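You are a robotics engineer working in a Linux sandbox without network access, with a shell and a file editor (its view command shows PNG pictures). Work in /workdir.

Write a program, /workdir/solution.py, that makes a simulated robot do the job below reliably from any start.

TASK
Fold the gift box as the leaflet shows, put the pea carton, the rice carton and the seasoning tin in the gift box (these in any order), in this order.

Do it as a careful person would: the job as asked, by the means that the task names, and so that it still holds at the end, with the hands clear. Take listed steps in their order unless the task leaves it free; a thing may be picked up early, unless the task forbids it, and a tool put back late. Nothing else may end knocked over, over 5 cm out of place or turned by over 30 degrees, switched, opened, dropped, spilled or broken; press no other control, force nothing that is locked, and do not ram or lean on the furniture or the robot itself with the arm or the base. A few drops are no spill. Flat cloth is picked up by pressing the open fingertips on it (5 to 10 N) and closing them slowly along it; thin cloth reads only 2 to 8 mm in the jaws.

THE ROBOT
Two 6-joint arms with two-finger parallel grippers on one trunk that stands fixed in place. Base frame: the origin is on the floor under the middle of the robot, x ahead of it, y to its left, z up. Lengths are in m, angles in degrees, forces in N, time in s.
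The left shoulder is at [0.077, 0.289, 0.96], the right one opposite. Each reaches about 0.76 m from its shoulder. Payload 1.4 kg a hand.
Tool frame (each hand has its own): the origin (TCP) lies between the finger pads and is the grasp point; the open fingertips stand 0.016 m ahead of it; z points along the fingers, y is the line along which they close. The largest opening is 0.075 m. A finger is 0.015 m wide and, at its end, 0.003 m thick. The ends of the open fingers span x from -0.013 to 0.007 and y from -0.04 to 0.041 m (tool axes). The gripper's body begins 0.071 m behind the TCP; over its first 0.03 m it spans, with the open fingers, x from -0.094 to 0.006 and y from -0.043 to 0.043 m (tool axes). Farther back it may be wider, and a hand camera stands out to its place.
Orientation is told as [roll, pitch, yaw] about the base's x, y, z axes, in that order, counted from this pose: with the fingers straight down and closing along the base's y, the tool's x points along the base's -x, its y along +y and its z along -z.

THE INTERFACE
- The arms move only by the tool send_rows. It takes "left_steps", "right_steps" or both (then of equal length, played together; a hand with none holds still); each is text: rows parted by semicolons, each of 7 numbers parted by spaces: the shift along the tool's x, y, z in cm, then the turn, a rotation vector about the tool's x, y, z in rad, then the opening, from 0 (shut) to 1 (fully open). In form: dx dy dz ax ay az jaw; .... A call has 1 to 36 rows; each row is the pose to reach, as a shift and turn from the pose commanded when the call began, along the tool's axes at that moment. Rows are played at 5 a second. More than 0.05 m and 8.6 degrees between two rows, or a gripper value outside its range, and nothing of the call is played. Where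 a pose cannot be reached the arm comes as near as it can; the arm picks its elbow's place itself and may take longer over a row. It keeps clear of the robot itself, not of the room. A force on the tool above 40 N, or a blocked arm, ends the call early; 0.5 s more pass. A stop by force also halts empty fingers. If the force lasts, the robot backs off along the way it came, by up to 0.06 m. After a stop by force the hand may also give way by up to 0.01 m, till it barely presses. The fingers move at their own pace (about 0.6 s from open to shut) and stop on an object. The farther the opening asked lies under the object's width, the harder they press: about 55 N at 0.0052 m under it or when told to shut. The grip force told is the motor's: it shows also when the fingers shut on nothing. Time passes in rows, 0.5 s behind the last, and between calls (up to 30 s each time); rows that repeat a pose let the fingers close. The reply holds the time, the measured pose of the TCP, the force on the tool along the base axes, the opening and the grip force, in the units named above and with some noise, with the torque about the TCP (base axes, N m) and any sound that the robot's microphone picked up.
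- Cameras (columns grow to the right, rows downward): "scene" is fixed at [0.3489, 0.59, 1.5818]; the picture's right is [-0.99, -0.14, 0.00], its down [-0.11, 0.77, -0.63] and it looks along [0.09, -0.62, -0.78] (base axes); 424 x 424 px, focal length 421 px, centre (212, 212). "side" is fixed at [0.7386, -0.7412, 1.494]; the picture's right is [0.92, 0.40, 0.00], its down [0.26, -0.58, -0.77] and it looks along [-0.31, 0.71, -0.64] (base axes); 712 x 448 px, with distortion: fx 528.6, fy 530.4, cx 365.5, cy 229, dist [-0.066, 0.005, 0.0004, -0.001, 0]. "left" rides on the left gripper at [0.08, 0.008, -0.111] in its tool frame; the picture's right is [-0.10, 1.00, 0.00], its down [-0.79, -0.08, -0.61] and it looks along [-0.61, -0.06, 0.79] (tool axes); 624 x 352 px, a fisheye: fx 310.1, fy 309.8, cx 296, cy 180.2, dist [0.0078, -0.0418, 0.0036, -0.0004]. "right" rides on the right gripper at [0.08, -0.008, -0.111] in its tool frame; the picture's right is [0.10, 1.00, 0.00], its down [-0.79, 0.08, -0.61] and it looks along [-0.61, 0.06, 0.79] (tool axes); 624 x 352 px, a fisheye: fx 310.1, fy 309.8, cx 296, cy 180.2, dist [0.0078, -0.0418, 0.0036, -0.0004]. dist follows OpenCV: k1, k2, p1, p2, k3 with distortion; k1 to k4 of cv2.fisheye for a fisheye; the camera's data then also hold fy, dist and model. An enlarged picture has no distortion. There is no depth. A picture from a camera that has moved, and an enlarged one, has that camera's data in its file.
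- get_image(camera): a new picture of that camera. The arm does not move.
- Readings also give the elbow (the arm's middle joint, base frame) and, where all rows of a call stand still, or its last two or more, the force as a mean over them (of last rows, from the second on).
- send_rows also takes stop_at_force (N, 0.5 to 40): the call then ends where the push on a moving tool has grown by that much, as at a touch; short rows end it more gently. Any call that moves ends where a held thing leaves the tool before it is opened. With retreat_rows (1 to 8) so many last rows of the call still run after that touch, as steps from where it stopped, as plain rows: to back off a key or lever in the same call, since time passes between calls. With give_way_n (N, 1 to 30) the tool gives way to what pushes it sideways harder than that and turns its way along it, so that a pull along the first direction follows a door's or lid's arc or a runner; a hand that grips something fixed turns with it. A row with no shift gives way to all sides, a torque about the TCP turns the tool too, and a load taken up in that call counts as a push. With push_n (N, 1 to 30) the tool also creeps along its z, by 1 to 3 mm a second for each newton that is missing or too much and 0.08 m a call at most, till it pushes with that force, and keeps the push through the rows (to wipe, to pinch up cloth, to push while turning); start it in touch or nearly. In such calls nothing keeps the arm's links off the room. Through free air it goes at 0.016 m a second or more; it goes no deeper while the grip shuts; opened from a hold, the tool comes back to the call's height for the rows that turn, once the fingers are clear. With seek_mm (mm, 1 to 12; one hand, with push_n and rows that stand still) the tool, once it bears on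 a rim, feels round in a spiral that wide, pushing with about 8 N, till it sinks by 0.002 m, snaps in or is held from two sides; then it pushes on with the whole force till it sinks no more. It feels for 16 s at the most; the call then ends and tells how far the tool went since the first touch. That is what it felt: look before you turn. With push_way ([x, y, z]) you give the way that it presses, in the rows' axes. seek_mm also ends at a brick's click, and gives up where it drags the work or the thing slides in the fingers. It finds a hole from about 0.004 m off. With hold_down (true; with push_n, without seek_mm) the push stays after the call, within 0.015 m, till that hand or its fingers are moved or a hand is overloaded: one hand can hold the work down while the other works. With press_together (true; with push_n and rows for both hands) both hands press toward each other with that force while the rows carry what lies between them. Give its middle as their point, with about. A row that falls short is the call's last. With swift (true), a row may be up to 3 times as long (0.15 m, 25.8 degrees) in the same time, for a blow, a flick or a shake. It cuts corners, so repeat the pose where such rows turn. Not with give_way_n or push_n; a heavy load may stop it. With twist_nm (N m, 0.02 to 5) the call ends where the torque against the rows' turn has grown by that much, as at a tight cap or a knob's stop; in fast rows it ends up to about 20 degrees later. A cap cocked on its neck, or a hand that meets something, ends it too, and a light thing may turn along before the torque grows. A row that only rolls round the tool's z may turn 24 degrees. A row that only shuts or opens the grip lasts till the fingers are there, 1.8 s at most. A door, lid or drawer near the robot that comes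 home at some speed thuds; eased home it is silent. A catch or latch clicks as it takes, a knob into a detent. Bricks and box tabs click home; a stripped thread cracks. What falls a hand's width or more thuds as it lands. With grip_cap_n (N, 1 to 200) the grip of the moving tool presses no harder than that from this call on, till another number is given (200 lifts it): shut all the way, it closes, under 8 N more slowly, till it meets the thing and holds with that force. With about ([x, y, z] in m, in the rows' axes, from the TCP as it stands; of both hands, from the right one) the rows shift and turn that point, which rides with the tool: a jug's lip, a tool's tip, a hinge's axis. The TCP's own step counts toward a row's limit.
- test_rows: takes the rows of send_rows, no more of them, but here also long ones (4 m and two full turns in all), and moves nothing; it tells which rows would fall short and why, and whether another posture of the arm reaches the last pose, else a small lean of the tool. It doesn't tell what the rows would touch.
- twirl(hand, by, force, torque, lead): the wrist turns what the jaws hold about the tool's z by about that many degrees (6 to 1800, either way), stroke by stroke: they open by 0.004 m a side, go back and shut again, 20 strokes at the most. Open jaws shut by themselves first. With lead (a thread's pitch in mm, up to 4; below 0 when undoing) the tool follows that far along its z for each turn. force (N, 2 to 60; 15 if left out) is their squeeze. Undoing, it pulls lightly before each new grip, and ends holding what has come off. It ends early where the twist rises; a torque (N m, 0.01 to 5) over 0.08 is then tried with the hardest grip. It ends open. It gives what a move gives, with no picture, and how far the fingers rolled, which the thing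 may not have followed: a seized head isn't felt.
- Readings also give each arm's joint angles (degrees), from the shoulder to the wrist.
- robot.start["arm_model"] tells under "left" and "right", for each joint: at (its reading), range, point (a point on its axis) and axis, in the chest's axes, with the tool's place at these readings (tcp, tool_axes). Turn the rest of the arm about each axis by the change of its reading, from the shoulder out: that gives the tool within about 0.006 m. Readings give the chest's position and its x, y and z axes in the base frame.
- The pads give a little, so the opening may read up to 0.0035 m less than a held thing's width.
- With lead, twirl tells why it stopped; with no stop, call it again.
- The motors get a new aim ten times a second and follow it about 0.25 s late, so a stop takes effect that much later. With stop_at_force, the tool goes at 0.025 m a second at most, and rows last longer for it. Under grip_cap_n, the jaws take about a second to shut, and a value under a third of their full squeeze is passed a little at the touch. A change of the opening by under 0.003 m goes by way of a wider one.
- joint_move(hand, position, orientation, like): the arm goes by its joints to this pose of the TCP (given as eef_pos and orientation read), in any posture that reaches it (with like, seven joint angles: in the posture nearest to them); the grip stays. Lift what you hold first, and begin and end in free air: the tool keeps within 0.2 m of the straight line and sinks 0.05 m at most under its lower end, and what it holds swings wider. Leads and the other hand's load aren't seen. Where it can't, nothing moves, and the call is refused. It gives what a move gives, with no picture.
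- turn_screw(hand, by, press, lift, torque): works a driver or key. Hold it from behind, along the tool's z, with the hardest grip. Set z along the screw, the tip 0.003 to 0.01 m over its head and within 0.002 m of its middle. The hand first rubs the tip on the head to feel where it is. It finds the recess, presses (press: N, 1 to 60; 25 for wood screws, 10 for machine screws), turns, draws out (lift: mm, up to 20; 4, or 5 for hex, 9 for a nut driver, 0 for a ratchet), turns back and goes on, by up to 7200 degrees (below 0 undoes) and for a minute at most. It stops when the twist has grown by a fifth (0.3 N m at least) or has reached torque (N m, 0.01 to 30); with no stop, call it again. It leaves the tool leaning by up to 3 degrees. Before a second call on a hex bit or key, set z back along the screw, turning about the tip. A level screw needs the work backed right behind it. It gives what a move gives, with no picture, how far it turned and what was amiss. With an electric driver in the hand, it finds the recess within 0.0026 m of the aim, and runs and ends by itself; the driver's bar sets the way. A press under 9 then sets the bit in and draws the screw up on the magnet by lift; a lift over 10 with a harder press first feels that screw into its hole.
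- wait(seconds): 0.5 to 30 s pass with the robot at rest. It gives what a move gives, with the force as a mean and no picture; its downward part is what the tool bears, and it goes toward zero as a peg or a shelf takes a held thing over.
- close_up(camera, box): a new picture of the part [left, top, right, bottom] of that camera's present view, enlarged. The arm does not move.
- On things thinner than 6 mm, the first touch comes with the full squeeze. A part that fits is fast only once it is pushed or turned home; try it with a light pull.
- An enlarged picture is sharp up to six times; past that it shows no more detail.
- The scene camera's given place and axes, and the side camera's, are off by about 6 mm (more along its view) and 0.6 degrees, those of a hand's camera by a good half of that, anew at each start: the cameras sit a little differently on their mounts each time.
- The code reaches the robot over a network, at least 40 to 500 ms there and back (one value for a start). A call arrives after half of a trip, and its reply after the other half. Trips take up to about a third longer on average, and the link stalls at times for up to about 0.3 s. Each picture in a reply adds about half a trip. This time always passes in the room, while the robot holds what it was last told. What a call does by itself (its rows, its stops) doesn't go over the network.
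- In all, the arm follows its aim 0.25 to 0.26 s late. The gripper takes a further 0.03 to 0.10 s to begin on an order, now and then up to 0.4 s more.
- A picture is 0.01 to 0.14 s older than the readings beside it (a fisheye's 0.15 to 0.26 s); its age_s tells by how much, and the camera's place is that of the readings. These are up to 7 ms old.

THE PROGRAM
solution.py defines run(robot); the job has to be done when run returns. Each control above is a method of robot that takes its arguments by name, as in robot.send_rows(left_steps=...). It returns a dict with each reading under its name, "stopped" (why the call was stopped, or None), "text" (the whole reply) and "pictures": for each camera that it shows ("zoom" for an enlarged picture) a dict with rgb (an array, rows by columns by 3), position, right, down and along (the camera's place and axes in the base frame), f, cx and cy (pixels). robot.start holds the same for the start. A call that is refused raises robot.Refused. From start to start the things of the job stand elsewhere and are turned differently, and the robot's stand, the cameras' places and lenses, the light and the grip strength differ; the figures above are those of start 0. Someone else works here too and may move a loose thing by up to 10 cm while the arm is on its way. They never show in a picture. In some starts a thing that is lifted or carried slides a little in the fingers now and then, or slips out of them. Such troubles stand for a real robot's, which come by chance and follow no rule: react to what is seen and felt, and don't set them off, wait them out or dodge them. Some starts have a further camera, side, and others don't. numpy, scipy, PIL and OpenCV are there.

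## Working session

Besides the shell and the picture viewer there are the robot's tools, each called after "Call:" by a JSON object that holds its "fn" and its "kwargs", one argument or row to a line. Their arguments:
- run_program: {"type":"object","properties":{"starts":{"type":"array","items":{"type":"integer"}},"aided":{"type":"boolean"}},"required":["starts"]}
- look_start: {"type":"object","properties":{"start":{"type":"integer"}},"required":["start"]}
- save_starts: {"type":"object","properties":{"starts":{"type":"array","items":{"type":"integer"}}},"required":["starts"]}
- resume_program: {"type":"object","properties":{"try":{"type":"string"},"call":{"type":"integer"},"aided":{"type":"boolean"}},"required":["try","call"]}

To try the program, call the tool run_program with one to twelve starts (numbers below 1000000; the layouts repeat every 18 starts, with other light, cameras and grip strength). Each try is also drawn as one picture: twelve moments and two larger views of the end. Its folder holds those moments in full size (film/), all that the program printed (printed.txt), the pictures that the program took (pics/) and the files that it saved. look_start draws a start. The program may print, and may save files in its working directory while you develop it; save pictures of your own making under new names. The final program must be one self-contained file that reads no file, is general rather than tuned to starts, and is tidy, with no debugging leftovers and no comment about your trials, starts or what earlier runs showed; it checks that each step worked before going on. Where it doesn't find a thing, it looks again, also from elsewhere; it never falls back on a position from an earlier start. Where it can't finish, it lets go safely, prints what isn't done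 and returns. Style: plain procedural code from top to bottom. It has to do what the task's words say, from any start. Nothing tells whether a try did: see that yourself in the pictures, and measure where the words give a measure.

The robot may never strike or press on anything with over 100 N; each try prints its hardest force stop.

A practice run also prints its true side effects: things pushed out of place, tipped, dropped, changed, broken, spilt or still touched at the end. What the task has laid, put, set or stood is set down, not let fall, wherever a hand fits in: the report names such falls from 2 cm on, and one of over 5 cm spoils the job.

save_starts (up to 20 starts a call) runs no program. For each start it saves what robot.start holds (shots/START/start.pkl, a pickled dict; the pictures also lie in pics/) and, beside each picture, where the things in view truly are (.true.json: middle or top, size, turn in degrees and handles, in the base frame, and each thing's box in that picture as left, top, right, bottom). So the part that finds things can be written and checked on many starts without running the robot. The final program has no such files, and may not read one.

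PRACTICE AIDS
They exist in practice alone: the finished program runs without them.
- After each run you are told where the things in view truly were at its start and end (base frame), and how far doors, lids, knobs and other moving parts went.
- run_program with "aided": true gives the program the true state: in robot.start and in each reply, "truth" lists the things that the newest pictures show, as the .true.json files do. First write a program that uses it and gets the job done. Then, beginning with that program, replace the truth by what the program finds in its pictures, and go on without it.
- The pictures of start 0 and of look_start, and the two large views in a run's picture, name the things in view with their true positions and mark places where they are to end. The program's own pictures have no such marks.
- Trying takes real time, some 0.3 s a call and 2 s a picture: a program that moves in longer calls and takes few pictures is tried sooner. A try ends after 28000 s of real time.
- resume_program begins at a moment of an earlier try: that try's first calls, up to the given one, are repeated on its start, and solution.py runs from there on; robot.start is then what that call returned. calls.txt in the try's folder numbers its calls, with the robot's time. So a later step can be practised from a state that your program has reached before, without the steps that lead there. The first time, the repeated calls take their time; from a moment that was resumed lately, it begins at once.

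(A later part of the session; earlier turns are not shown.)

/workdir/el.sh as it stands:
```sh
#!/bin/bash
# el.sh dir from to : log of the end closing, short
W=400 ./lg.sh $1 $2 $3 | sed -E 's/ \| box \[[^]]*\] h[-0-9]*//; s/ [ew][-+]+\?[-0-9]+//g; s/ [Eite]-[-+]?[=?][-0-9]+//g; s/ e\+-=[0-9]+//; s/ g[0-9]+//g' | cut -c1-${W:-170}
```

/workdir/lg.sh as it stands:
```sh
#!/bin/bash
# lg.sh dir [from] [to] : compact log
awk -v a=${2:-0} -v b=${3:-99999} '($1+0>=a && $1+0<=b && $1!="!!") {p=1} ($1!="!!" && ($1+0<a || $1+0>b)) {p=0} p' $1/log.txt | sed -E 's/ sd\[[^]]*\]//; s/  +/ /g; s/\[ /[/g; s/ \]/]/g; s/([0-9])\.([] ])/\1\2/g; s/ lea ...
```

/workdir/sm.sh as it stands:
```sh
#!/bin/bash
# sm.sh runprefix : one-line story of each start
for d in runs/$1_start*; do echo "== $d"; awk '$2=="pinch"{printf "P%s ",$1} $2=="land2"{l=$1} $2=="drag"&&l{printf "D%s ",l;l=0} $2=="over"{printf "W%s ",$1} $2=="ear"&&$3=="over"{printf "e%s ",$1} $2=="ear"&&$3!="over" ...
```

Call:
{"fn": "run_program", "kwargs": {
  "starts": [1,4,20,23,24,26],
  "aided": true
}}

```text
start 1: the program ran to its end; ended at 690 s after 481 calls; force stops 1, the hardest at 40 N; side effects: none; picture: runs/049_start1/film.png
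truly, at the start (base frame, m): gift box middle [0.365, 0.141, 0.741], turned -52.0 degrees; pea carton middle [0.45, -0.229, 0.772], turned 82.0 degrees; gift box inside top [0.368, 0.144, 0.743], turned -52.0 degrees; rice carton middle [0.533, -0.24, 0.772], turned 82.0 degrees; seasoning tin middle [0.475, -0.349, 0.772], turned -8.0 degrees; gift box front wall middle [0.289, 0.083, 0.741], turned to 0.0 degrees (shut 90.0, open 0.0); gift box right front ear middle [0.376, -0.028, 0.741], turned to 0.0 degrees (shut 90.0, open 0.0); gift box left front ear middle [0.204, 0.195, 0.741], turned to 0.0 degrees (shut 90.0, open 0.0); gift box right outer wall middle [0.45, 0.03, 0.741], turned to 0.0 degrees (shut 90.0, open 0.0); gift box left outer wall middle [0.28, 0.252, 0.741], turned to 0.0 degrees (shut 90.0, open 0.0); gift box back wall middle [0.441, 0.199, 0.741], turned to 0.0 degrees (shut 90.0, open 0.0); gift box right wall top middle [0.469, 0.006, 0.741], turned to 0.0 degrees (shut 90.0, open 0.0); gift box left wall top middle [0.261, 0.276, 0.741], turned to 0.0 degrees (shut 90.0, open 0.0); gift box right inner wall middle [0.487, -0.017, 0.741], turned to 0.0 degrees (shut 90.0, open 0.0); gift box right back ear middle [0.526, 0.087, 0.741], turned to 0.0 degrees (shut 90.0, open 0.0); gift box left inner wall middle [0.243, 0.299, 0.741], turned to 0.0 degrees (shut 90.0, open 0.0)
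truly, at the end (base frame, m): gift box middle [0.349, 0.073, 0.741], turned -34.0 degrees; pea carton middle [0.389, 0.026, 0.765], turned 55.0 degrees; gift box inside top [0.351, 0.076, 0.743], turned -34.0 degrees; rice carton middle [0.312, 0.098, 0.765], turned -125.0 degrees; seasoning tin middle [0.377, 0.104, 0.765], turned 60.0 degrees; maple board middle [0.485, -0.282, 0.745], turned -8.0 degrees; gift box left back ear middle [0.278, 0.165, 0.766], turned to 89.6 degrees (shut 90.0, open 0.0); gift box left wall top middle [0.257, 0.134, 0.795], turned to 87.7 degrees (shut 90.0, open 0.0); gift box right front ear middle [0.419, -0.02, 0.767], turned to 89.6 degrees (shut 90.0, open 0.0); gift box left outer wall middle [0.254, 0.135, 0.768], turned to 89.5 degrees (shut 90.0, open 0.0); gift box back wall middle [0.387, 0.13, 0.768], turned to 91.1 degrees (shut 90.0, open 0.0); gift box left inner wall middle [0.26, 0.132, 0.769], turned to 91.5 degrees (shut 90.0, open 0.0); gift box front wall middle [0.311, 0.015, 0.768], turned to 90.1 degrees (shut 90.0, open 0.0); gift box right wall top middle [0.441, 0.012, 0.795], turned to 88.4 degrees (shut 90.0, open 0.0); gift box right outer wall middle [0.443, 0.01, 0.768], turned to 89.5 degrees (shut 90.0, open 0.0); gift box right inner wall middle [0.437, 0.014, 0.769], turned to 90.8 degrees (shut 90.0, open 0.0)
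truly, parts that move: gift box front wall turns from 90 (shut) to 0 (open) degrees: 0 at the start, 0 to 151.6 on the way, 90.1 at the end; gift box right front ear turns from 90 (shut) to 0 (open) degrees: 0 at the start, -49.3 to 155.3 on the way, 89.6 at the end; gift box left front ear turns from 90 (shut) to 0 (open) degrees: 0 at the start, -41.8 to 144 on the way, 89.6 at the end; gift box right outer wall turns from 90 (shut) to 0 (open) degrees: 0 at the start, -0.1 to 90.6 on the way, 89.5 at the end; gift box left outer wall turns from 90 (shut) to 0 (open) degrees: 0 at the start, 0 to 90.5 on the way, 89.5 at the end; gift box back wall turns from 90 (shut) to 0 (open) degrees: 0 at the start, 0 to 137.9 on the way, 91.1 at the end; gift box right wall top turns from 90 (shut) to 0 (open) degrees: 0 at the start, 0 to 99.9 on the way, 88.4 at the end; gift box left wall top turns from 90 (shut) to 0 (open) degrees: 0 at the start, -0.2 to 99.7 on the way, 87.7 at the end

start 4: the program ran to its end; ended at 552 s after 378 calls; force stops 1, the hardest at 40 N; side effects: none; picture: runs/049_start4/film.png
truly, at the start (base frame, m): gift box middle [0.367, 0.31, 0.741], turned -110.0 degrees; pea carton middle [0.379, -0.203, 0.772], turned -59.0 degrees; gift box inside top [0.371, 0.309, 0.743], turned -110.0 degrees; rice carton middle [0.307, -0.246, 0.772], turned -59.0 degrees; seasoning tin middle [0.284, -0.124, 0.772], turned -149.0 degrees; gift box right outer wall middle [0.319, 0.179, 0.741], turned to 0.0 degrees (shut 90.0, open 0.0); gift box right wall top middle [0.309, 0.151, 0.741], turned to 0.0 degrees (shut 90.0, open 0.0); gift box right front ear middle [0.23, 0.21, 0.741], turned to 0.0 degrees (shut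 90.0, open 0.0); gift box right inner wall middle [0.299, 0.123, 0.741], turned to 0.0 degrees (shut 90.0, open 0.0); gift box right back ear middle [0.407, 0.146, 0.741], turned to 0.0 degrees (shut 90.0, open 0.0); gift box front wall middle [0.277, 0.343, 0.741], turned to 0.0 degrees (shut 90.0, open 0.0); gift box back wall middle [0.457, 0.278, 0.741], turned to 0.0 degrees (shut 90.0, open 0.0); maple board middle [0.319, -0.183, 0.745], turned -149.0 degrees; gift box left outer wall middle [0.415, 0.442, 0.741], turned to 0.0 degrees (shut 90.0, open 0.0); gift box left front ear middle [0.326, 0.475, 0.741], turned to 0.0 degrees (shut 90.0, open 0.0); gift box left back ear middle [0.503, 0.411, 0.741], turned to 0.0 degrees (shut 90.0, open 0.0)
truly, at the end (base frame, m): gift box middle [0.335, 0.084, 0.741], turned 144.0 degrees; pea carton middle [0.385, 0.044, 0.765], turned 55.0 degrees; gift box inside top [0.333, 0.08, 0.743], turned 144.0 degrees; rice carton middle [0.284, 0.113, 0.765], turned 54.0 degrees; seasoning tin middle [0.338, 0.082, 0.765], turned -156.0 degrees; maple board middle [0.319, -0.183, 0.745], turned -149.0 degrees; gift box right front ear middle [0.269, 0.18, 0.767], turned to 89.6 degrees (shut 90.0, open 0.0); gift box right wall top middle [0.246, 0.149, 0.795], turned to 88.2 degrees (shut 90.0, open 0.0); gift box right outer wall middle [0.244, 0.151, 0.768], turned to 89.5 degrees (shut 90.0, open 0.0); gift box front wall middle [0.376, 0.14, 0.768], turned to 89.0 degrees (shut 90.0, open 0.0); gift box right inner wall middle [0.249, 0.147, 0.769], turned to 91.1 degrees (shut 90.0, open 0.0); gift box left back ear middle [0.401, -0.013, 0.768], turned to 89.6 degrees (shut 90.0, open 0.0); gift box left wall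 top middle [0.424, 0.019, 0.795], turned to 87.6 degrees (shut 90.0, open 0.0); gift box back wall middle [0.294, 0.027, 0.768], turned to 88.2 degrees (shut 90.0, open 0.0); gift box left outer wall middle [0.427, 0.017, 0.768], turned to 89.5 degrees (shut 90.0, open 0.0); gift box right back ear middle [0.223, 0.117, 0.768], turned to 89.6 degrees (shut 90.0, open 0.0)
truly, parts that move: gift box right outer wall turns from 90 (shut) to 0 (open) degrees: 0 at the start, 0 to 90.6 on the way, 89.5 at the end; gift box right wall top turns from 90 (shut) to 0 (open) degrees: 0 at the start, -0.1 to 99.7 on the way, 88.2 at the end; gift box right front ear turns from 90 (shut) to 0 (open) degrees: 0 at the start, -0.9 to 140.5 on the way, 89.6 at the end; gift box right inner wall turns from 90 (shut) to 0 (open) degrees: 0 at the start, 0 to 109.6 on the way, 91.1 at the end; gift box right back ear turns from 90 (shut) to 0 (open) degrees: 0 at the start, -37.2 to 148.7 on the way, 89.6 at the end; gift box front wall turns from 90 (shut) to 0 (open) degrees: 0 at the start, 0 to 135 on the way, 89 at the end; gift box back wall turns from 90 (shut) to 0 (open) degrees: 0 at the start, -0.1 to 150.6 on the way, 88.2 at the end; gift box left outer wall turns from 90 (shut) to 0 (open) degrees: 0 at the start, 0 to 90.6 on the way, 89.5 at the end

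start 20: the program ran to its end; ended at 830 s after 494 calls; force stops 0; side effects: none; picture: runs/049_start20/film.png
truly, at the start (base frame, m): gift box middle [0.415, 0.25, 0.741], turned 74.0 degrees; pea carton middle [0.499, -0.177, 0.772], turned -56.0 degrees; gift box inside top [0.411, 0.251, 0.743], turned 74.0 degrees; rice carton middle [0.429, -0.224, 0.772], turned -56.0 degrees; seasoning tin middle [0.399, -0.104, 0.772], turned -146.0 degrees; gift box left back ear middle [0.285, 0.141, 0.741], turned to 0.0 degrees (shut 90.0, open 0.0); gift box back wall middle [0.323, 0.276, 0.741], turned to 0.0 degrees (shut 90.0, open 0.0); gift box left outer wall middle [0.376, 0.115, 0.741], turned to 0.0 degrees (shut 90.0, open 0.0); gift box left wall top middle [0.368, 0.087, 0.741], turned to 0.0 degrees (shut 90.0, open 0.0); gift box left inner wall middle [0.36, 0.058, 0.741], turned to 0.0 degrees (shut 90.0, open 0.0); gift box left front ear middle [0.466, 0.088, 0.741], turned to 0.0 degrees (shut 90.0, open 0.0); gift box front wall middle [0.507, 0.223, 0.741], turned to 0.0 degrees (shut 90.0, open 0.0); gift box right back ear middle [0.363, 0.411, 0.741], turned to 0.0 degrees (shut 90.0, open 0.0); maple board middle [0.437, -0.16, 0.745], turned -146.0 degrees; gift box right outer wall middle [0.454, 0.384, 0.741], turned to 0.0 degrees (shut 90.0, open 0.0); gift box right wall top middle [0.462, 0.413, 0.741], turned to 0.0 degrees (shut 90.0, open 0.0)
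truly, at the end (base frame, m): gift box middle [0.332, 0.227, 0.741], turned 85.0 degrees; pea carton middle [0.499, -0.177, 0.772], turned -56.0 degrees; gift box inside top [0.328, 0.227, 0.743], turned 85.0 degrees; rice carton middle [0.429, -0.224, 0.772], turned -56.0 degrees; seasoning tin middle [0.399, -0.104, 0.772], turned -146.0 degrees; gift box right inner wall middle [0.342, 0.347, 0.798], turned to 73.0 degrees (shut 90.0, open 0.0); gift box right wall top middle [0.344, 0.372, 0.787], turned to 38.2 degrees (shut 90.0, open 0.0); gift box right back ear middle [0.299, 0.342, 0.771], turned to 86.9 degrees (shut 90.0, open 0.0); gift box right outer wall middle [0.343, 0.356, 0.763], turned to 52.0 degrees (shut 90.0, open 0.0); gift box right front ear middle [0.381, 0.333, 0.769], turned to 89.2 degrees (shut 90.0, open 0.0); maple board middle [0.437, -0.16, 0.745], turned -146.0 degrees; gift box back wall middle [0.259, 0.233, 0.768], turned to 82.3 degrees (shut 90.0, open 0.0); gift box front wall middle [0.402, 0.221, 0.768], turned to 86.5 degrees (shut 90.0, open 0.0); gift box left back ear middle [0.281, 0.12, 0.771], turned to 87.7 degrees (shut 90.0, open 0.0); gift box left front ear middle [0.362, 0.111, 0.769], turned to 83.8 degrees (shut 90.0, open 0.0); gift box left inner wall middle [0.315, 0.028, 0.743], turned to 0.8 degrees (shut 90.0, open 0.0)
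truly, parts that move: gift box left back ear turns from 90 (shut) to 0 (open) degrees: 0 at the start, -6.3 to 157.6 on the way, 87.7 at the end; gift box back wall turns from 90 (shut) to 0 (open) degrees: 0 at the start, -0.1 to 139 on the way, 82.3 at the end; gift box left outer wall turns from 90 (shut) to 0 (open) degrees: 0 at the start, -0.1 to 5 on the way, 0.5 at the end; gift box left wall top turns from 90 (shut) to 0 (open) degrees: 0 at the start, -0.1 to 2.1 on the way, 0.8 at the end; gift box left inner wall turns from 90 (shut) to 0 (open) degrees: 0 at the start, 0 to 1.7 on the way, 0.8 at the end; gift box left front ear turns from 90 (shut) to 0 (open) degrees: 0 at the start, -48.5 to 144.6 on the way, 83.8 at the end; gift box front wall turns from 90 (shut) to 0 (open) degrees: 0 at the start, -0.1 to 153.6 on the way, 86.5 at the end; gift box right back ear turns from 90 (shut) to 0 (open) degrees: 0 at the start, -6.3 to 147.9 on the way, 86.9 at the end

start 23: the program ran to its end; ended at 647 s after 382 calls; force stops 0; side effects: none; picture: runs/049_start23/film.png
truly, at the start (base frame, m): gift box middle [0.507, 0.171, 0.741], turned -94.0 degrees; pea carton middle [0.514, -0.19, 0.772], turned 3.0 degrees; gift box inside top [0.511, 0.171, 0.743], turned -94.0 degrees; rice carton middle [0.519, -0.274, 0.772], turned 3.0 degrees; seasoning tin middle [0.401, -0.239, 0.772], turned -87.0 degrees; gift box right front ear middle [0.404, 0.037, 0.741], turned to 0.0 degrees (shut 90.0, open 0.0); gift box front wall middle [0.412, 0.178, 0.741], turned to 0.0 degrees (shut 90.0, open 0.0); gift box right outer wall middle [0.498, 0.032, 0.741], turned to 0.0 degrees (shut 90.0, open 0.0); gift box right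 wall top middle [0.496, 0.002, 0.741], turned to 0.0 degrees (shut 90.0, open 0.0); gift box right inner wall middle [0.494, -0.028, 0.741], turned to 0.0 degrees (shut 90.0, open 0.0); gift box left front ear middle [0.422, 0.318, 0.741], turned to 0.0 degrees (shut 90.0, open 0.0); gift box right back ear middle [0.592, 0.025, 0.741], turned to 0.0 degrees (shut 90.0, open 0.0); gift box back wall middle [0.603, 0.165, 0.741], turned to 0.0 degrees (shut 90.0, open 0.0); gift box left outer wall middle [0.516, 0.311, 0.741], turned to 0.0 degrees (shut 90.0, open 0.0); gift box left wall top middle [0.518, 0.341, 0.741], turned to 0.0 degrees (shut 90.0, open 0.0); gift box left inner wall middle [0.52, 0.37, 0.741], turned to 0.0 degrees (shut 90.0, open 0.0)
truly, at the end (base frame, m): gift box middle [0.406, 0.079, 0.741], turned 145.0 degrees; pea carton middle [0.454, 0.037, 0.765], turned 55.0 degrees; gift box inside top [0.404, 0.076, 0.743], turned 145.0 degrees; rice carton middle [0.357, 0.106, 0.765], turned 54.0 degrees; seasoning tin middle [0.404, 0.081, 0.765], turned 115.0 degrees; maple board middle [0.469, -0.235, 0.745], turned -87.0 degrees; gift box right front ear middle [0.338, 0.175, 0.768], turned to 89.6 degrees (shut 90.0, open 0.0); gift box right wall top middle [0.316, 0.143, 0.795], turned to 90.0 degrees (shut 90.0, open 0.0); gift box right outer wall middle [0.313, 0.145, 0.768], turned to 89.4 degrees (shut 90.0, open 0.0); gift box right inner wall middle [0.319, 0.14, 0.768], turned to 89.2 degrees (shut 90.0, open 0.0); gift box front wall middle [0.446, 0.137, 0.768], turned to 87.7 degrees (shut 90.0, open 0.0); gift box right back ear middle [0.293, 0.111, 0.768], turned to 89.6 degrees (shut 90.0, open 0.0); gift box left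 back ear middle [0.474, -0.016, 0.768], turned to 89.6 degrees (shut 90.0, open 0.0); gift box back wall middle [0.366, 0.022, 0.768], turned to 88.5 degrees (shut 90.0, open 0.0); gift box left wall top middle [0.496, 0.016, 0.795], turned to 87.8 degrees (shut 90.0, open 0.0); gift box left outer wall middle [0.499, 0.014, 0.768], turned to 89.5 degrees (shut 90.0, open 0.0)
truly, parts that move: gift box right front ear turns from 90 (shut) to 0 (open) degrees: 0 at the start, -7.2 to 153.2 on the way, 89.6 at the end; gift box front wall turns from 90 (shut) to 0 (open) degrees: 0 at the start, -0.1 to 139.8 on the way, 87.7 at the end; gift box right outer wall turns from 90 (shut) to 0 (open) degrees: 0 at the start, -1.9 to 90.5 on the way, 89.4 at the end; gift box right wall top turns from 90 (shut) to 0 (open) degrees: 0 at the start, 0 to 100 on the way, 90 at the end; gift box right inner wall turns from 90 (shut) to 0 (open) degrees: 0 at the start, 0 to 107.3 on the way, 89.2 at the end; gift box left front ear turns from 90 (shut) to 0 (open) degrees: 0 at the start, -7.2 to 147.3 on the way, 89.6 at the end; gift box right back ear turns from 90 (shut) to 0 (open) degrees: 0 at the start, -48.1 to 145.7 on the way, 89.6 at the end; gift box back wall turns from 90 (shut) to 0 (open) degrees: 0 at the start, 0 to 153.4 on the way, 88.5 at the end

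start 24: the program ran to its end; ended at 699 s after 515 calls; force stops 0; side effects: none; picture: runs/049_start24/film.png
truly, at the start (base frame, m): gift box middle [0.413, 0.098, 0.741], turned 82.0 degrees; pea carton middle [0.437, -0.361, 0.772], turned -174.0 degrees; gift box inside top [0.409, 0.098, 0.743], turned 82.0 degrees; rice carton middle [0.428, -0.278, 0.772], turned -174.0 degrees; seasoning tin middle [0.548, -0.307, 0.772], turned 96.0 degrees; gift box back wall middle [0.318, 0.111, 0.741], turned to 0.0 degrees (shut 90.0, open 0.0); gift box left back ear middle [0.3, -0.028, 0.741], turned to 0.0 degrees (shut 90.0, open 0.0); gift box left outer wall middle [0.393, -0.041, 0.741], turned to 0.0 degrees (shut 90.0, open 0.0); gift box right back ear middle [0.339, 0.25, 0.741], turned to 0.0 degrees (shut 90.0, open 0.0); gift box left wall top middle [0.389, -0.07, 0.741], turned to 0.0 degrees (shut 90.0, open 0.0); gift box right outer wall middle [0.432, 0.236, 0.741], turned to 0.0 degrees (shut 90.0, open 0.0); gift box front wall middle [0.507, 0.084, 0.741], turned to 0.0 degrees (shut 90.0, open 0.0); gift box left inner wall middle [0.385, -0.099, 0.741], turned to 0.0 degrees (shut 90.0, open 0.0); gift box right wall top middle [0.436, 0.266, 0.741], turned to 0.0 degrees (shut 90.0, open 0.0); gift box left front ear middle [0.486, -0.055, 0.741], turned to 0.0 degrees (shut 90.0, open 0.0); gift box right inner wall middle [0.441, 0.295, 0.741], turned to 0.0 degrees (shut 90.0, open 0.0)
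truly, at the end (base frame, m): gift box middle [0.398, 0.091, 0.741], turned -18.0 degrees; pea carton middle [0.459, 0.051, 0.788], turned -110.0 degrees; gift box inside top [0.399, 0.095, 0.743], turned -18.0 degrees; rice carton middle [0.351, 0.113, 0.765], turned -109.0 degrees; seasoning tin middle [0.402, 0.087, 0.765], turned 153.0 degrees; maple board middle [0.48, -0.314, 0.745], turned 96.0 degrees; gift box left back ear middle [0.306, 0.162, 0.767], turned to 89.6 degrees (shut 90.0, open 0.0); gift box back wall middle [0.42, 0.156, 0.768], turned to 90.4 degrees (shut 90.0, open 0.0); gift box left wall top middle [0.294, 0.126, 0.795], turned to 89.5 degrees (shut 90.0, open 0.0); gift box left outer wall middle [0.29, 0.127, 0.768], turned to 89.5 degrees (shut 90.0, open 0.0); gift box left inner wall middle [0.297, 0.125, 0.768], turned to 89.7 degrees (shut 90.0, open 0.0); gift box front wall middle [0.376, 0.026, 0.768], turned to 90.0 degrees (shut 90.0, open 0.0); gift box left front ear middle [0.282, 0.09, 0.767], turned to 89.6 degrees (shut 90.0, open 0.0); gift box right front ear middle [0.49, 0.02, 0.767], turned to 89.6 degrees (shut 90.0, open 0.0); gift box right back ear middle [0.515, 0.092, 0.767], turned to 89.6 degrees (shut 90.0, open 0.0); gift box right wall top middle [0.503, 0.056, 0.795], turned to 90.3 degrees (shut 90.0, open 0.0)
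truly, parts that move: gift box back wall turns from 90 (shut) to 0 (open) degrees: 0 at the start, 0 to 138 on the way, 90.4 at the end; gift box left back ear turns from 90 (shut) to 0 (open) degrees: 0 at the start, -4.7 to 153 on the way, 89.6 at the end; gift box left outer wall turns from 90 (shut) to 0 (open) degrees: 0 at the start, -0.1 to 90.6 on the way, 89.5 at the end; gift box right back ear turns from 90 (shut) to 0 (open) degrees: 0 at the start, -4.7 to 162.3 on the way, 89.6 at the end; gift box left wall top turns from 90 (shut) to 0 (open) degrees: 0 at the start, 0 to 98.9 on the way, 89.5 at the end; gift box right outer wall turns from 90 (shut) to 0 (open) degrees: 0 at the start, 0 to 90.7 on the way, 89.5 at the end; gift box front wall turns from 90 (shut) to 0 (open) degrees: 0 at the start, -0.2 to 152.1 on the way, 90 at the end; gift box left inner wall turns from 90 (shut) to 0 (open) degrees: 0 at the start, 0 to 105.3 on the way, 89.7 at the end
solution.py:1125: RuntimeWarning: invalid value encountered in scalar divide
  return place(v), min(overlap / ((covered & ~unknown) | blob).sum(), 1.5 * overlap / covered.sum())

start 26: the program ran to its end; ended at 772 s after 525 calls; force stops 1, the hardest at 40 N; side effects: none; picture: runs/049_start26/film.png
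truly, at the start (base frame, m): gift box middle [0.4, 0.224, 0.741], turned 118.0 degrees; pea carton middle [0.611, -0.22, 0.772], turned -55.0 degrees; gift box inside top [0.396, 0.222, 0.743], turned 118.0 degrees; rice carton middle [0.542, -0.268, 0.772], turned -55.0 degrees; seasoning tin middle [0.511, -0.149, 0.772], turned -145.0 degrees; gift box back wall middle [0.315, 0.18, 0.741], turned to 0.0 degrees (shut 90.0, open 0.0); gift box left back ear middle [0.382, 0.056, 0.741], turned to 0.0 degrees (shut 90.0, open 0.0); gift box left outer wall middle [0.465, 0.1, 0.741], turned to 0.0 degrees (shut 90.0, open 0.0); gift box left wall top middle [0.479, 0.074, 0.741], turned to 0.0 degrees (shut 90.0, open 0.0); gift box right back ear middle [0.251, 0.305, 0.741], turned to 0.0 degrees (shut 90.0, open 0.0); gift box left inner wall middle [0.493, 0.048, 0.741], turned to 0.0 degrees (shut 90.0, open 0.0); gift box right outer wall middle [0.334, 0.348, 0.741], turned to 0.0 degrees (shut 90.0, open 0.0); gift box front wall middle [0.484, 0.269, 0.741], turned to 0.0 degrees (shut 90.0, open 0.0); gift box left front ear middle [0.549, 0.144, 0.741], turned to 0.0 degrees (shut 90.0, open 0.0); gift box right wall top middle [0.32, 0.374, 0.741], turned to 0.0 degrees (shut 90.0, open 0.0); gift box right inner wall middle [0.307, 0.4, 0.741], turned to 0.0 degrees (shut 90.0, open 0.0)
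truly, at the end (base frame, m): gift box middle [0.347, 0.072, 0.741], turned 145.0 degrees; pea carton middle [0.413, 0.047, 0.765], turned 52.0 degrees; gift box inside top [0.345, 0.069, 0.743], turned 145.0 degrees; rice carton middle [0.302, 0.097, 0.765], turned 55.0 degrees; seasoning tin middle [0.35, 0.073, 0.765], turned 80.0 degrees; maple board middle [0.55, -0.205, 0.745], turned -145.0 degrees; gift box right front ear middle [0.279, 0.167, 0.768], turned to 89.6 degrees (shut 90.0, open 0.0); gift box right wall top middle [0.256, 0.135, 0.795], turned to 89.0 degrees (shut 90.0, open 0.0); gift box left back ear middle [0.415, -0.022, 0.767], turned to 89.6 degrees (shut 90.0, open 0.0); gift box right outer wall middle [0.254, 0.137, 0.768], turned to 89.5 degrees (shut 90.0, open 0.0); gift box right inner wall middle [0.26, 0.133, 0.769], turned to 90.2 degrees (shut 90.0, open 0.0); gift box front wall middle [0.387, 0.13, 0.768], turned to 88.2 degrees (shut 90.0, open 0.0); gift box back wall middle [0.307, 0.015, 0.768], turned to 89.0 degrees (shut 90.0, open 0.0); gift box left wall top middle [0.437, 0.009, 0.795], turned to 88.5 degrees (shut 90.0, open 0.0); gift box left outer wall middle [0.44, 0.007, 0.768], turned to 89.4 degrees (shut 90.0, open 0.0); gift box left inner wall middle [0.434, 0.011, 0.769], turned to 90.7 degrees (shut 90.0, open 0.0)
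truly, parts that move: gift box back wall turns from 90 (shut) to 0 (open) degrees: 0 at the start, 0 to 151.6 on the way, 89 at the end; gift box left back ear turns from 90 (shut) to 0 (open) degrees: 0 at the start, -49.6 to 157.8 on the way, 89.6 at the end; gift box left outer wall turns from 90 (shut) to 0 (open) degrees: 0 at the start, 0 to 90.7 on the way, 89.4 at the end; gift box left wall top turns from 90 (shut) to 0 (open) degrees: 0 at the start, 0 to 99.4 on the way, 88.5 at the end; gift box right back ear turns from 90 (shut) to 0 (open) degrees: 0 at the start, -41.8 to 147.2 on the way, 89.6 at the end; gift box left inner wall turns from 90 (shut) to 0 (open) degrees: 0 at the start, 0 to 110.9 on the way, 90.7 at the end; gift box right outer wall turns from 90 (shut) to 0 (open) degrees: 0 at the start, 0 to 90.5 on the way, 89.5 at the end; gift box front wall turns from 90 (shut) to 0 (open) degrees: 0 at the start, 0 to 139.8 on the way, 88.2 at the end
```

```bash
cd /workdir; ./sm.sh 049
```

```text
== runs/049_start1
D17 <stopped in row 4 (left hand): the force on the tool passed i> D36 D55 P76 W98 P128 L W147 S163 C163 ge214 ge243 S252 C258 ge315 ge344 S352 U364 Q <heard: click, click']> T S404 C411 U457 Q <heard: click, click']> T S502 C508 S524 G532 down-5.2 G554 down-0.6 G576 down3.3 
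  [ 618 TROUBLE pack: the pea carton could not be gripped ] G652 down-7.4 G675 down-0.9 packed {'seasoning tin', 'rice carton'} | r tip [-332.9 -191.1  196.6]
== runs/049_start20
D14 D38 P61 P80 W102 P132 W152 S168 C168 ge220 ge250 S258 C265 ge322 ge351 S360 U372 Q Q Q Q Q Q Q Q Q 
  [ 505 TROUBLE close_end: the tabs of an end wall have not clicked home ] Q Q Q Q Q Q Q Q Q 
  [ 662 TROUBLE close_end: the tabs of an end wall have not clicked home ] Q Q Q Q Q Q Q Q Q 
  [ 820 TROUBLE close_end: the tabs of an end wall have not clicked home ] 
  [ 830 GAVE UP the tabs of an end wall have not clicked home] 
== runs/049_start23
D20 D43 P66 P86 W108 P140 W162 S178 C178 ge234 ge265 S274 C282 ge341 ge372 S380 U394 Q Q <heard: click, click']> T S438 C446 U494 Q <heard: click, click']> T S544 C552 S570 G580 down-6.7 G604 down2.9 G628 down1.3 packed {'pea carton', 'seasoning tin', 'rice carton'} | r tip [-347.  
== runs/049_start24
D15 D35 D55 P77 D90 P110 L W130 C145 P173 W192 S208 C208 ge256 ge284 S292 C298 ge351 ge379 S387 U398 Q <heard: click, click']> T S435 C442 U482 Q <heard: click, click']> T S527 C533 S548 G556 down0.7 G576 down0.4 G608 down2.5 
  [ 643 TROUBLE pack: the pea carton could not be gripped ] 
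  [ 668 TROUBLE pack: the pea carton could not be gripped ] L G684 down15.2 L packed {'pea carton', 'seasoning tin', 'rice carton'} | r tip [-405.2 
== runs/049_start26
D18 D41 D60 P83 <stopped in row 7 (left hand): the force on the tool passed i> W104 P135 C141 W173 S189 C189 ge242 ge272 S280 C287 ge343 ge373 S381 U394 
  [ 401 TROUBLE close_end: the end flap does not come upright ] U437 Q <heard: click, click']> T S476 C483 U528 Q <heard: click, click']> T S575 C580 S596 G605 down-7.9 G629 down-6.2 G651 down-4.9 
  [ 695 TROUBLE pack: the pea carton could not be gripped ] 
  [ 731 TROUBLE pack: the pea carton could not be gripped ] 
  [ 766 TROUBLE pack: the pea carton could not be gripped ] 
  [ 772 GAVE UP the pea carton could not be gripped] 
== runs/049_start4
D13 D33 P55 P74 L W94 <stopped in row 1 (left hand): the force on the tool passed i> P118 W137 S152 C152 ge200 ge228 S236 C242 ge296 ge323 S331 U342 Q <heard: click, click']> T S379 C385 U427 Q <heard: click, click']> T S470 C474 S489 G497 down-4.7 G517 down-6.5 G537 down-6.7 packed {'pea carton', 'seasoning tin', 'rice carton'} | r tip [-311.3 
```

```bash
cd /workdir; cp -r src src_049; ./el.sh runs/049_start20 360 470 | grep -v " take \| held "; echo; ./el.sh runs/049_start26 381 402; for s in 1 24 26; do grep -E "good|fit|plan|down" runs/049_start$s/log.txt | awk '$1>520' | sed -E 's/ sd\[[^]]*\]//; s/\|.*//' | awk '/down/{n++} n>=3' | head -9 | cut -c1-130; done
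```

```text
 360 fit31 123/0.000 d[-1.2 -2.6 1.7 0.1 0.3 -2.9] w+ 88~1(85) w- 90~1(92)
 360 SAVE state032
 362 fit33 149/0.000 d[-0.8 -7.6 0.6 0.5 -0.6 0.6] E+ 0~2(0) t+ -0~4(0) i+ 0~4(-0)
 370 lifted | l tip [-1.2 250.1 23.5] lean -41.7 F [1 1 -1] o0.0 | r tip [-85.8 -44.8 44.4] F [-0 1 -1] o2.0 t9 w-=92 w+=85
 372 under | l tip [0.4 208.1 21.8] lean -40.9 F [0 3 -1] o0.0 | r tip [-86 -46.1 43.7] F [0 0 -1] o2.0 t9 e++=89 w-=92
 374 lowered | l tip [1.1 207.8 21.2] lean -40.7 F [1 3 -0] o0.0 | r tip [-86.6 -42.6 26.2] F [-1 -1 9] o2.1 t0 e++=89 E+=17 i+=8 t+=8 w-=92
 378 upright | l tip [0.3 112 51.9] lean -11.7 F [0 7 6] o0.0 t0 e++=91 E+=91 t+=5 w-=92 w+=85
 381 swept | l tip [2.5 139.3 68.8] lean -13.7 F [1 2 -1] o59.9 t0 e++=92 E+=90 i+=4 t+=6 w-=92
 384 swept | l tip [2.9 112.2 54.9] lean -17.7 F [0 2 4] o60.1 t0 e++=92 E+=90 i+=12 t+=51 w-=92
 387 swept | l tip [4.5 94.5 34.3] F [-1 1 6] o31.9 t0 e++=92 E+=90 i+=57 t+=68 w-=92 w+=85
 389 swept | l tip [2.3 101.1 15.5] F [-1 -1 3] o26.5 t0 e++=92 E+=90 i+=86 t+=68 w-=92 w+=85
 390 squeezed | l tip [2.7 106.8 14.5] F [-1 2 5] o8.5 t0 e++=90 E+=90 i+=112 t+=68 w-=92 w+=85
 392 pushed | l tip [2.5 109.7 1.9] F [1 1 13] o9.3 t0 e++=90 E+=90 i+=112 t+=68 w-=92 w+=85
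 398 swept | l tip [-1.2 104.5 5.9] F [-0 -1 0] o26.5 t0 e++=89 E+=88 i+=106 t+=54 w-=92 w+=85
 399 squeezed | l tip [0.3 109.2 5.7] F [-2 3 -0] o8.4 t0 e++=90 E+=90 i+=121 t+=59 w-=92 w+=85
 402 pushed | l tip [1.4 110.3 2] F [-0 2 16] o8.9 t0 e++=90 E+=90 i+=119 t+=60 w-=92 w+=85
 407 swept | l tip [-0.1 104.4 11.1] F [1 -1 -0] o25.9 t0 e++=90 E+=89 i+=108 t+=51 w-=92 w+=85
 408 squeezed | l tip [0.4 110 11.7] F [-1 3 -1] o8.3 t0 e++=90 E+=90 i+=122 t+=58 w-=92 w+=85
 410 pushed | l tip [0.8 110.3 7.5] F [0 1 14] o8.8 t0 e++=90 E+=90 i+=120 t+=60 w-=92 w+=85
 414 open | l tip [0.3 110.2 3.1] F [-0 -1 -0] o30.1 t0 e++=90 E+=89 i+=107 t+=57 w-=92 w+=85
 418 fit34 151/0.000 d[1.2 1.9 -0.4 -0.3 -0.7 0.2] E+ 48~2(52) t+ 53~3(38) i+ 61~4(71)
 426 upright | l tip [-2.1 86.7 56.7] lean -33.6 F [-1 6 -0] o60.5 t0 e++=90 E+=90 i+=71 t+=38 w-=92 w+=85
 428 swept | l tip [-0.2 87.2 51.3] lean -22.8 F [-3 2 1] o60.1 t0 e++=90 E+=90 i+=71 t+=38 w-=92 w+=85
 431 swept | l tip [3.7 97.4 28.6] F [0 3 4] o32.0 t0 e++=90 E+=90 i+=90 t+=47 w-=92 w+=85
 433 swept | l tip [1.6 104.2 13.9] F [-0 -1 2] o25.9 t0 e++=90 E+=90 i+=104 t+=53 w-=92 w+=85
 434 squeezed | l tip [2.5 109.8 13.8] F [2 3 5] o8.4 t0 e++=90 E+=90 i+=121 t+=58 w-=92 w+=85
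 437 pushed | l tip [2.1 110.5 2.6] F [1 1 14] o9.3 t0 e++=90 E+=90 i+=119 t+=60 w-=92 w+=85
 441 swept | l tip [-0.9 103.2 4.9] F [-1 1 0] o26.3 t0 e++=90 E+=89 i+=106 t+=53 w-=92 w+=85
 443 squeezed | l tip [0.6 109.6 5] F [0 2 1] o8.5 t0 e++=90 E+=90 i+=121 t+=58 w-=92 w+=85
 445 pushed | l tip [0.9 110.7 1.4] F [0 1 14] o8.9 t0 e++=90 E+=90 i+=119 t+=60 w-=92 w+=85
 450 swept | l tip [-1.9 104.4 11.4] F [-0 -0 -0] o26.1 t0 e++=90 E+=89 i+=109 t+=50 w-=92 w+=85
 451 squeezed | l tip [-1.1 110.1 11.6] F [1 2 -1] o8.4 t0 e++=90 E+=91 i+=122 t+=57 w-=92 w+=85
 454 pushed | l tip [-1.2 110.7 7.8] F [-1 1 14] o8.8 t0 e++=90 E+=90 i+=120 t+=60 w-=92 w+=85
 458 open | l tip [-1.5 109.9 2.3] F [-1 -1 0] o30.1 t0 e++=90 E+=89 i+=108 t+=57 w-=92 w+=85
 462 fit35 147/0.000 d[-1.4 3 -1.5 -0.3 -0.7 -0.2] E+ 48~2(52) t+ 53~3(38) i+ 61~4(72)
 470 upright | l tip [-2.4 87.1 56.9] lean -33.7 F [1 7 -0] o59.9 t0 e++=90 E+=90 i+=72 t+=38 w-=92 w+=85

 381 fit37 140/0.000 d[1.8 -5.1 1.2 0.1 0 -1.3] w+ 89~1(88) w- 89~1(90)
 381 SAVE state038
 384 fit39 135/0.000 d[-0.6 5.6 0.9 0.4 0.1 0.4] E+ 0~2(0) t+ 0~4(0) i+ 1~4(-0)
 392 lifted | l tip [-0.9 248.9 23.6] lean -42.1 F [-1 -1 0] o0.0 | r tip [-84.7 -59.6 46.3] F [0 1 0] o2.1 t5 e++=92 w-=85 w+=88
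 394 under | l tip [-1.9 201.1 22.3] lean -42.2 F [2 2 -0] o0.0 | r tip [-84.6 -59.7 46.2] F [0 1 0] o2.1 t5 e++=92 w-=86
 396 lowered | l tip [-2.1 201 22.1] lean -42.3 F [0 2 -0] o0.0 | r tip [-80 -48.1 29.9] F [-1 -2 6] o2.1 t0 e++=92 w-=90
 401 upright | l tip [-9 81.7 46.2] lean -18.2 F [1 -0 -0] o0.0 t0 e++=92 w-=90 w+=88
 401 TROUBLE close_end: the end flap does not come upright | l tip [-9 81.7 46.2] lean -18.2 F [1 -0 -0] o0.0 | r tip [-79.7 -48.1 30] F [0 -1 6] o2.1 t0 e++=92 w-=90 w+=
 584 down 3.3 
 590 fit59 91/0.000 d[-2.   1.6  9.6  0.2  0.  -0.7] 
 590 good60 seas match 0.95 at [352.4  77.5 774.2] yaw -3 err [-4.6  8.5  9.2] -56
 590 good61 rice match 0.99 at [309. 122. 769.] yaw 52 err [ 0. 22.  4.] -2
 590 good62 pea  match 0.87 at [413.8  71.9 759.2] yaw 54 err [13.8 28.9 -5.8] -1
 592 fit63 114/0.000 d[-1.3  0.3  1.5 -0.3  0.   0.4] 
 592 plan pea carton (90, 90, 0, -10)
 594 good64 pea  match 0.94 at [403.8  63.6 770.3] yaw 58 err [ 3.8 20.6  5.3] 3
 599 plan pea carton (90, 90, 0, -10)
 616 down 2.5 
 622 fit69 114/0.000 d[-4.2 -1.9  3.4  0.5 -0.7 -0.5] 
 622 good70 pea  match 0.91 at [430.7  40.  762.8] yaw 51 err [27.7  7.  -2.2] 0
 622 good71 seas match 0.97 at [367.1  48.6 777.6] yaw -10 err [ 11.1 -15.4  12.6] 32
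 622 good72 rice match 0.99 at [319.  105.5 769. ] yaw 53 err [10.  -3.5  4. ] 2
 623 fit73 123/0.000 d[-1.4  2.1  1.4 -0.7 -0.2  0.5] 
 623 plan pea carton (90, 90, 0, -20)
 625 good74 pea  match 0.89 at [412.2  24.7 761.2] yaw 54 err [ 9.2 -8.3 -3.8] 3
 630 plan pea carton (90, 90, 0, -10)
 660 down -4.9 
 666 fit64 112/0.000 d[ 2.4 -4.8  4.4 -0.1 -0.8  0.8] 
 666 good65 rice match 0.99 at [309.1 115.  767. ] yaw 56 err [ 7.1 18.   2. ] 1
 666 good66 pea  match 0.91 at [429.2  60.1 758.1] yaw 51 err [16.2 13.1 -6.9] -1
 666 good67 seas match 0.87 at [349.2  63.7 784.7] yaw -2 err [ 0.2 -9.3 19.7] -82
 668 fit68 118/0.000 d[-0.9 -1.3 -0.4 -0.2 -0.1  0.1] 
 668 plan pea carton (90, 90, 0, -10)
 669 good69 pea  match 0.96 at [422.7  59.6 767.8] yaw 55 err [ 9.7 12.6  2.8] 3
 675 plan pea carton (90, 90, 0, -10)
```

```bash
cd /workdir && wc -l src/*.py && cat mk.sh
```

```text
  291 src/a_base.py
  332 src/b_model.py
   67 src/c_drag.py
  105 src/d_walls.py
  259 src/e_ends.py
  247 src/f_goods.py
   68 src/g_main.py
    1 src/state.py
   23 src/x1.py
   16 src/x2.py
   19 src/x3.py
    9 src/x4.py
   16 src/x5.py
   73 src/z_dbg.py
 1526 total
#!/bin/bash
# mk.sh part... : dev build
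cd /workdir; cat src/a_base.py src/b_model.py src/c_drag.py src/d_walls.py src/e_ends.py src/f_goods.py src/g_main.py $(for f in "$@"; do echo src/$f.py; done) src/z_dbg.py > solution.py; python3 -m py_compile solution.py
```

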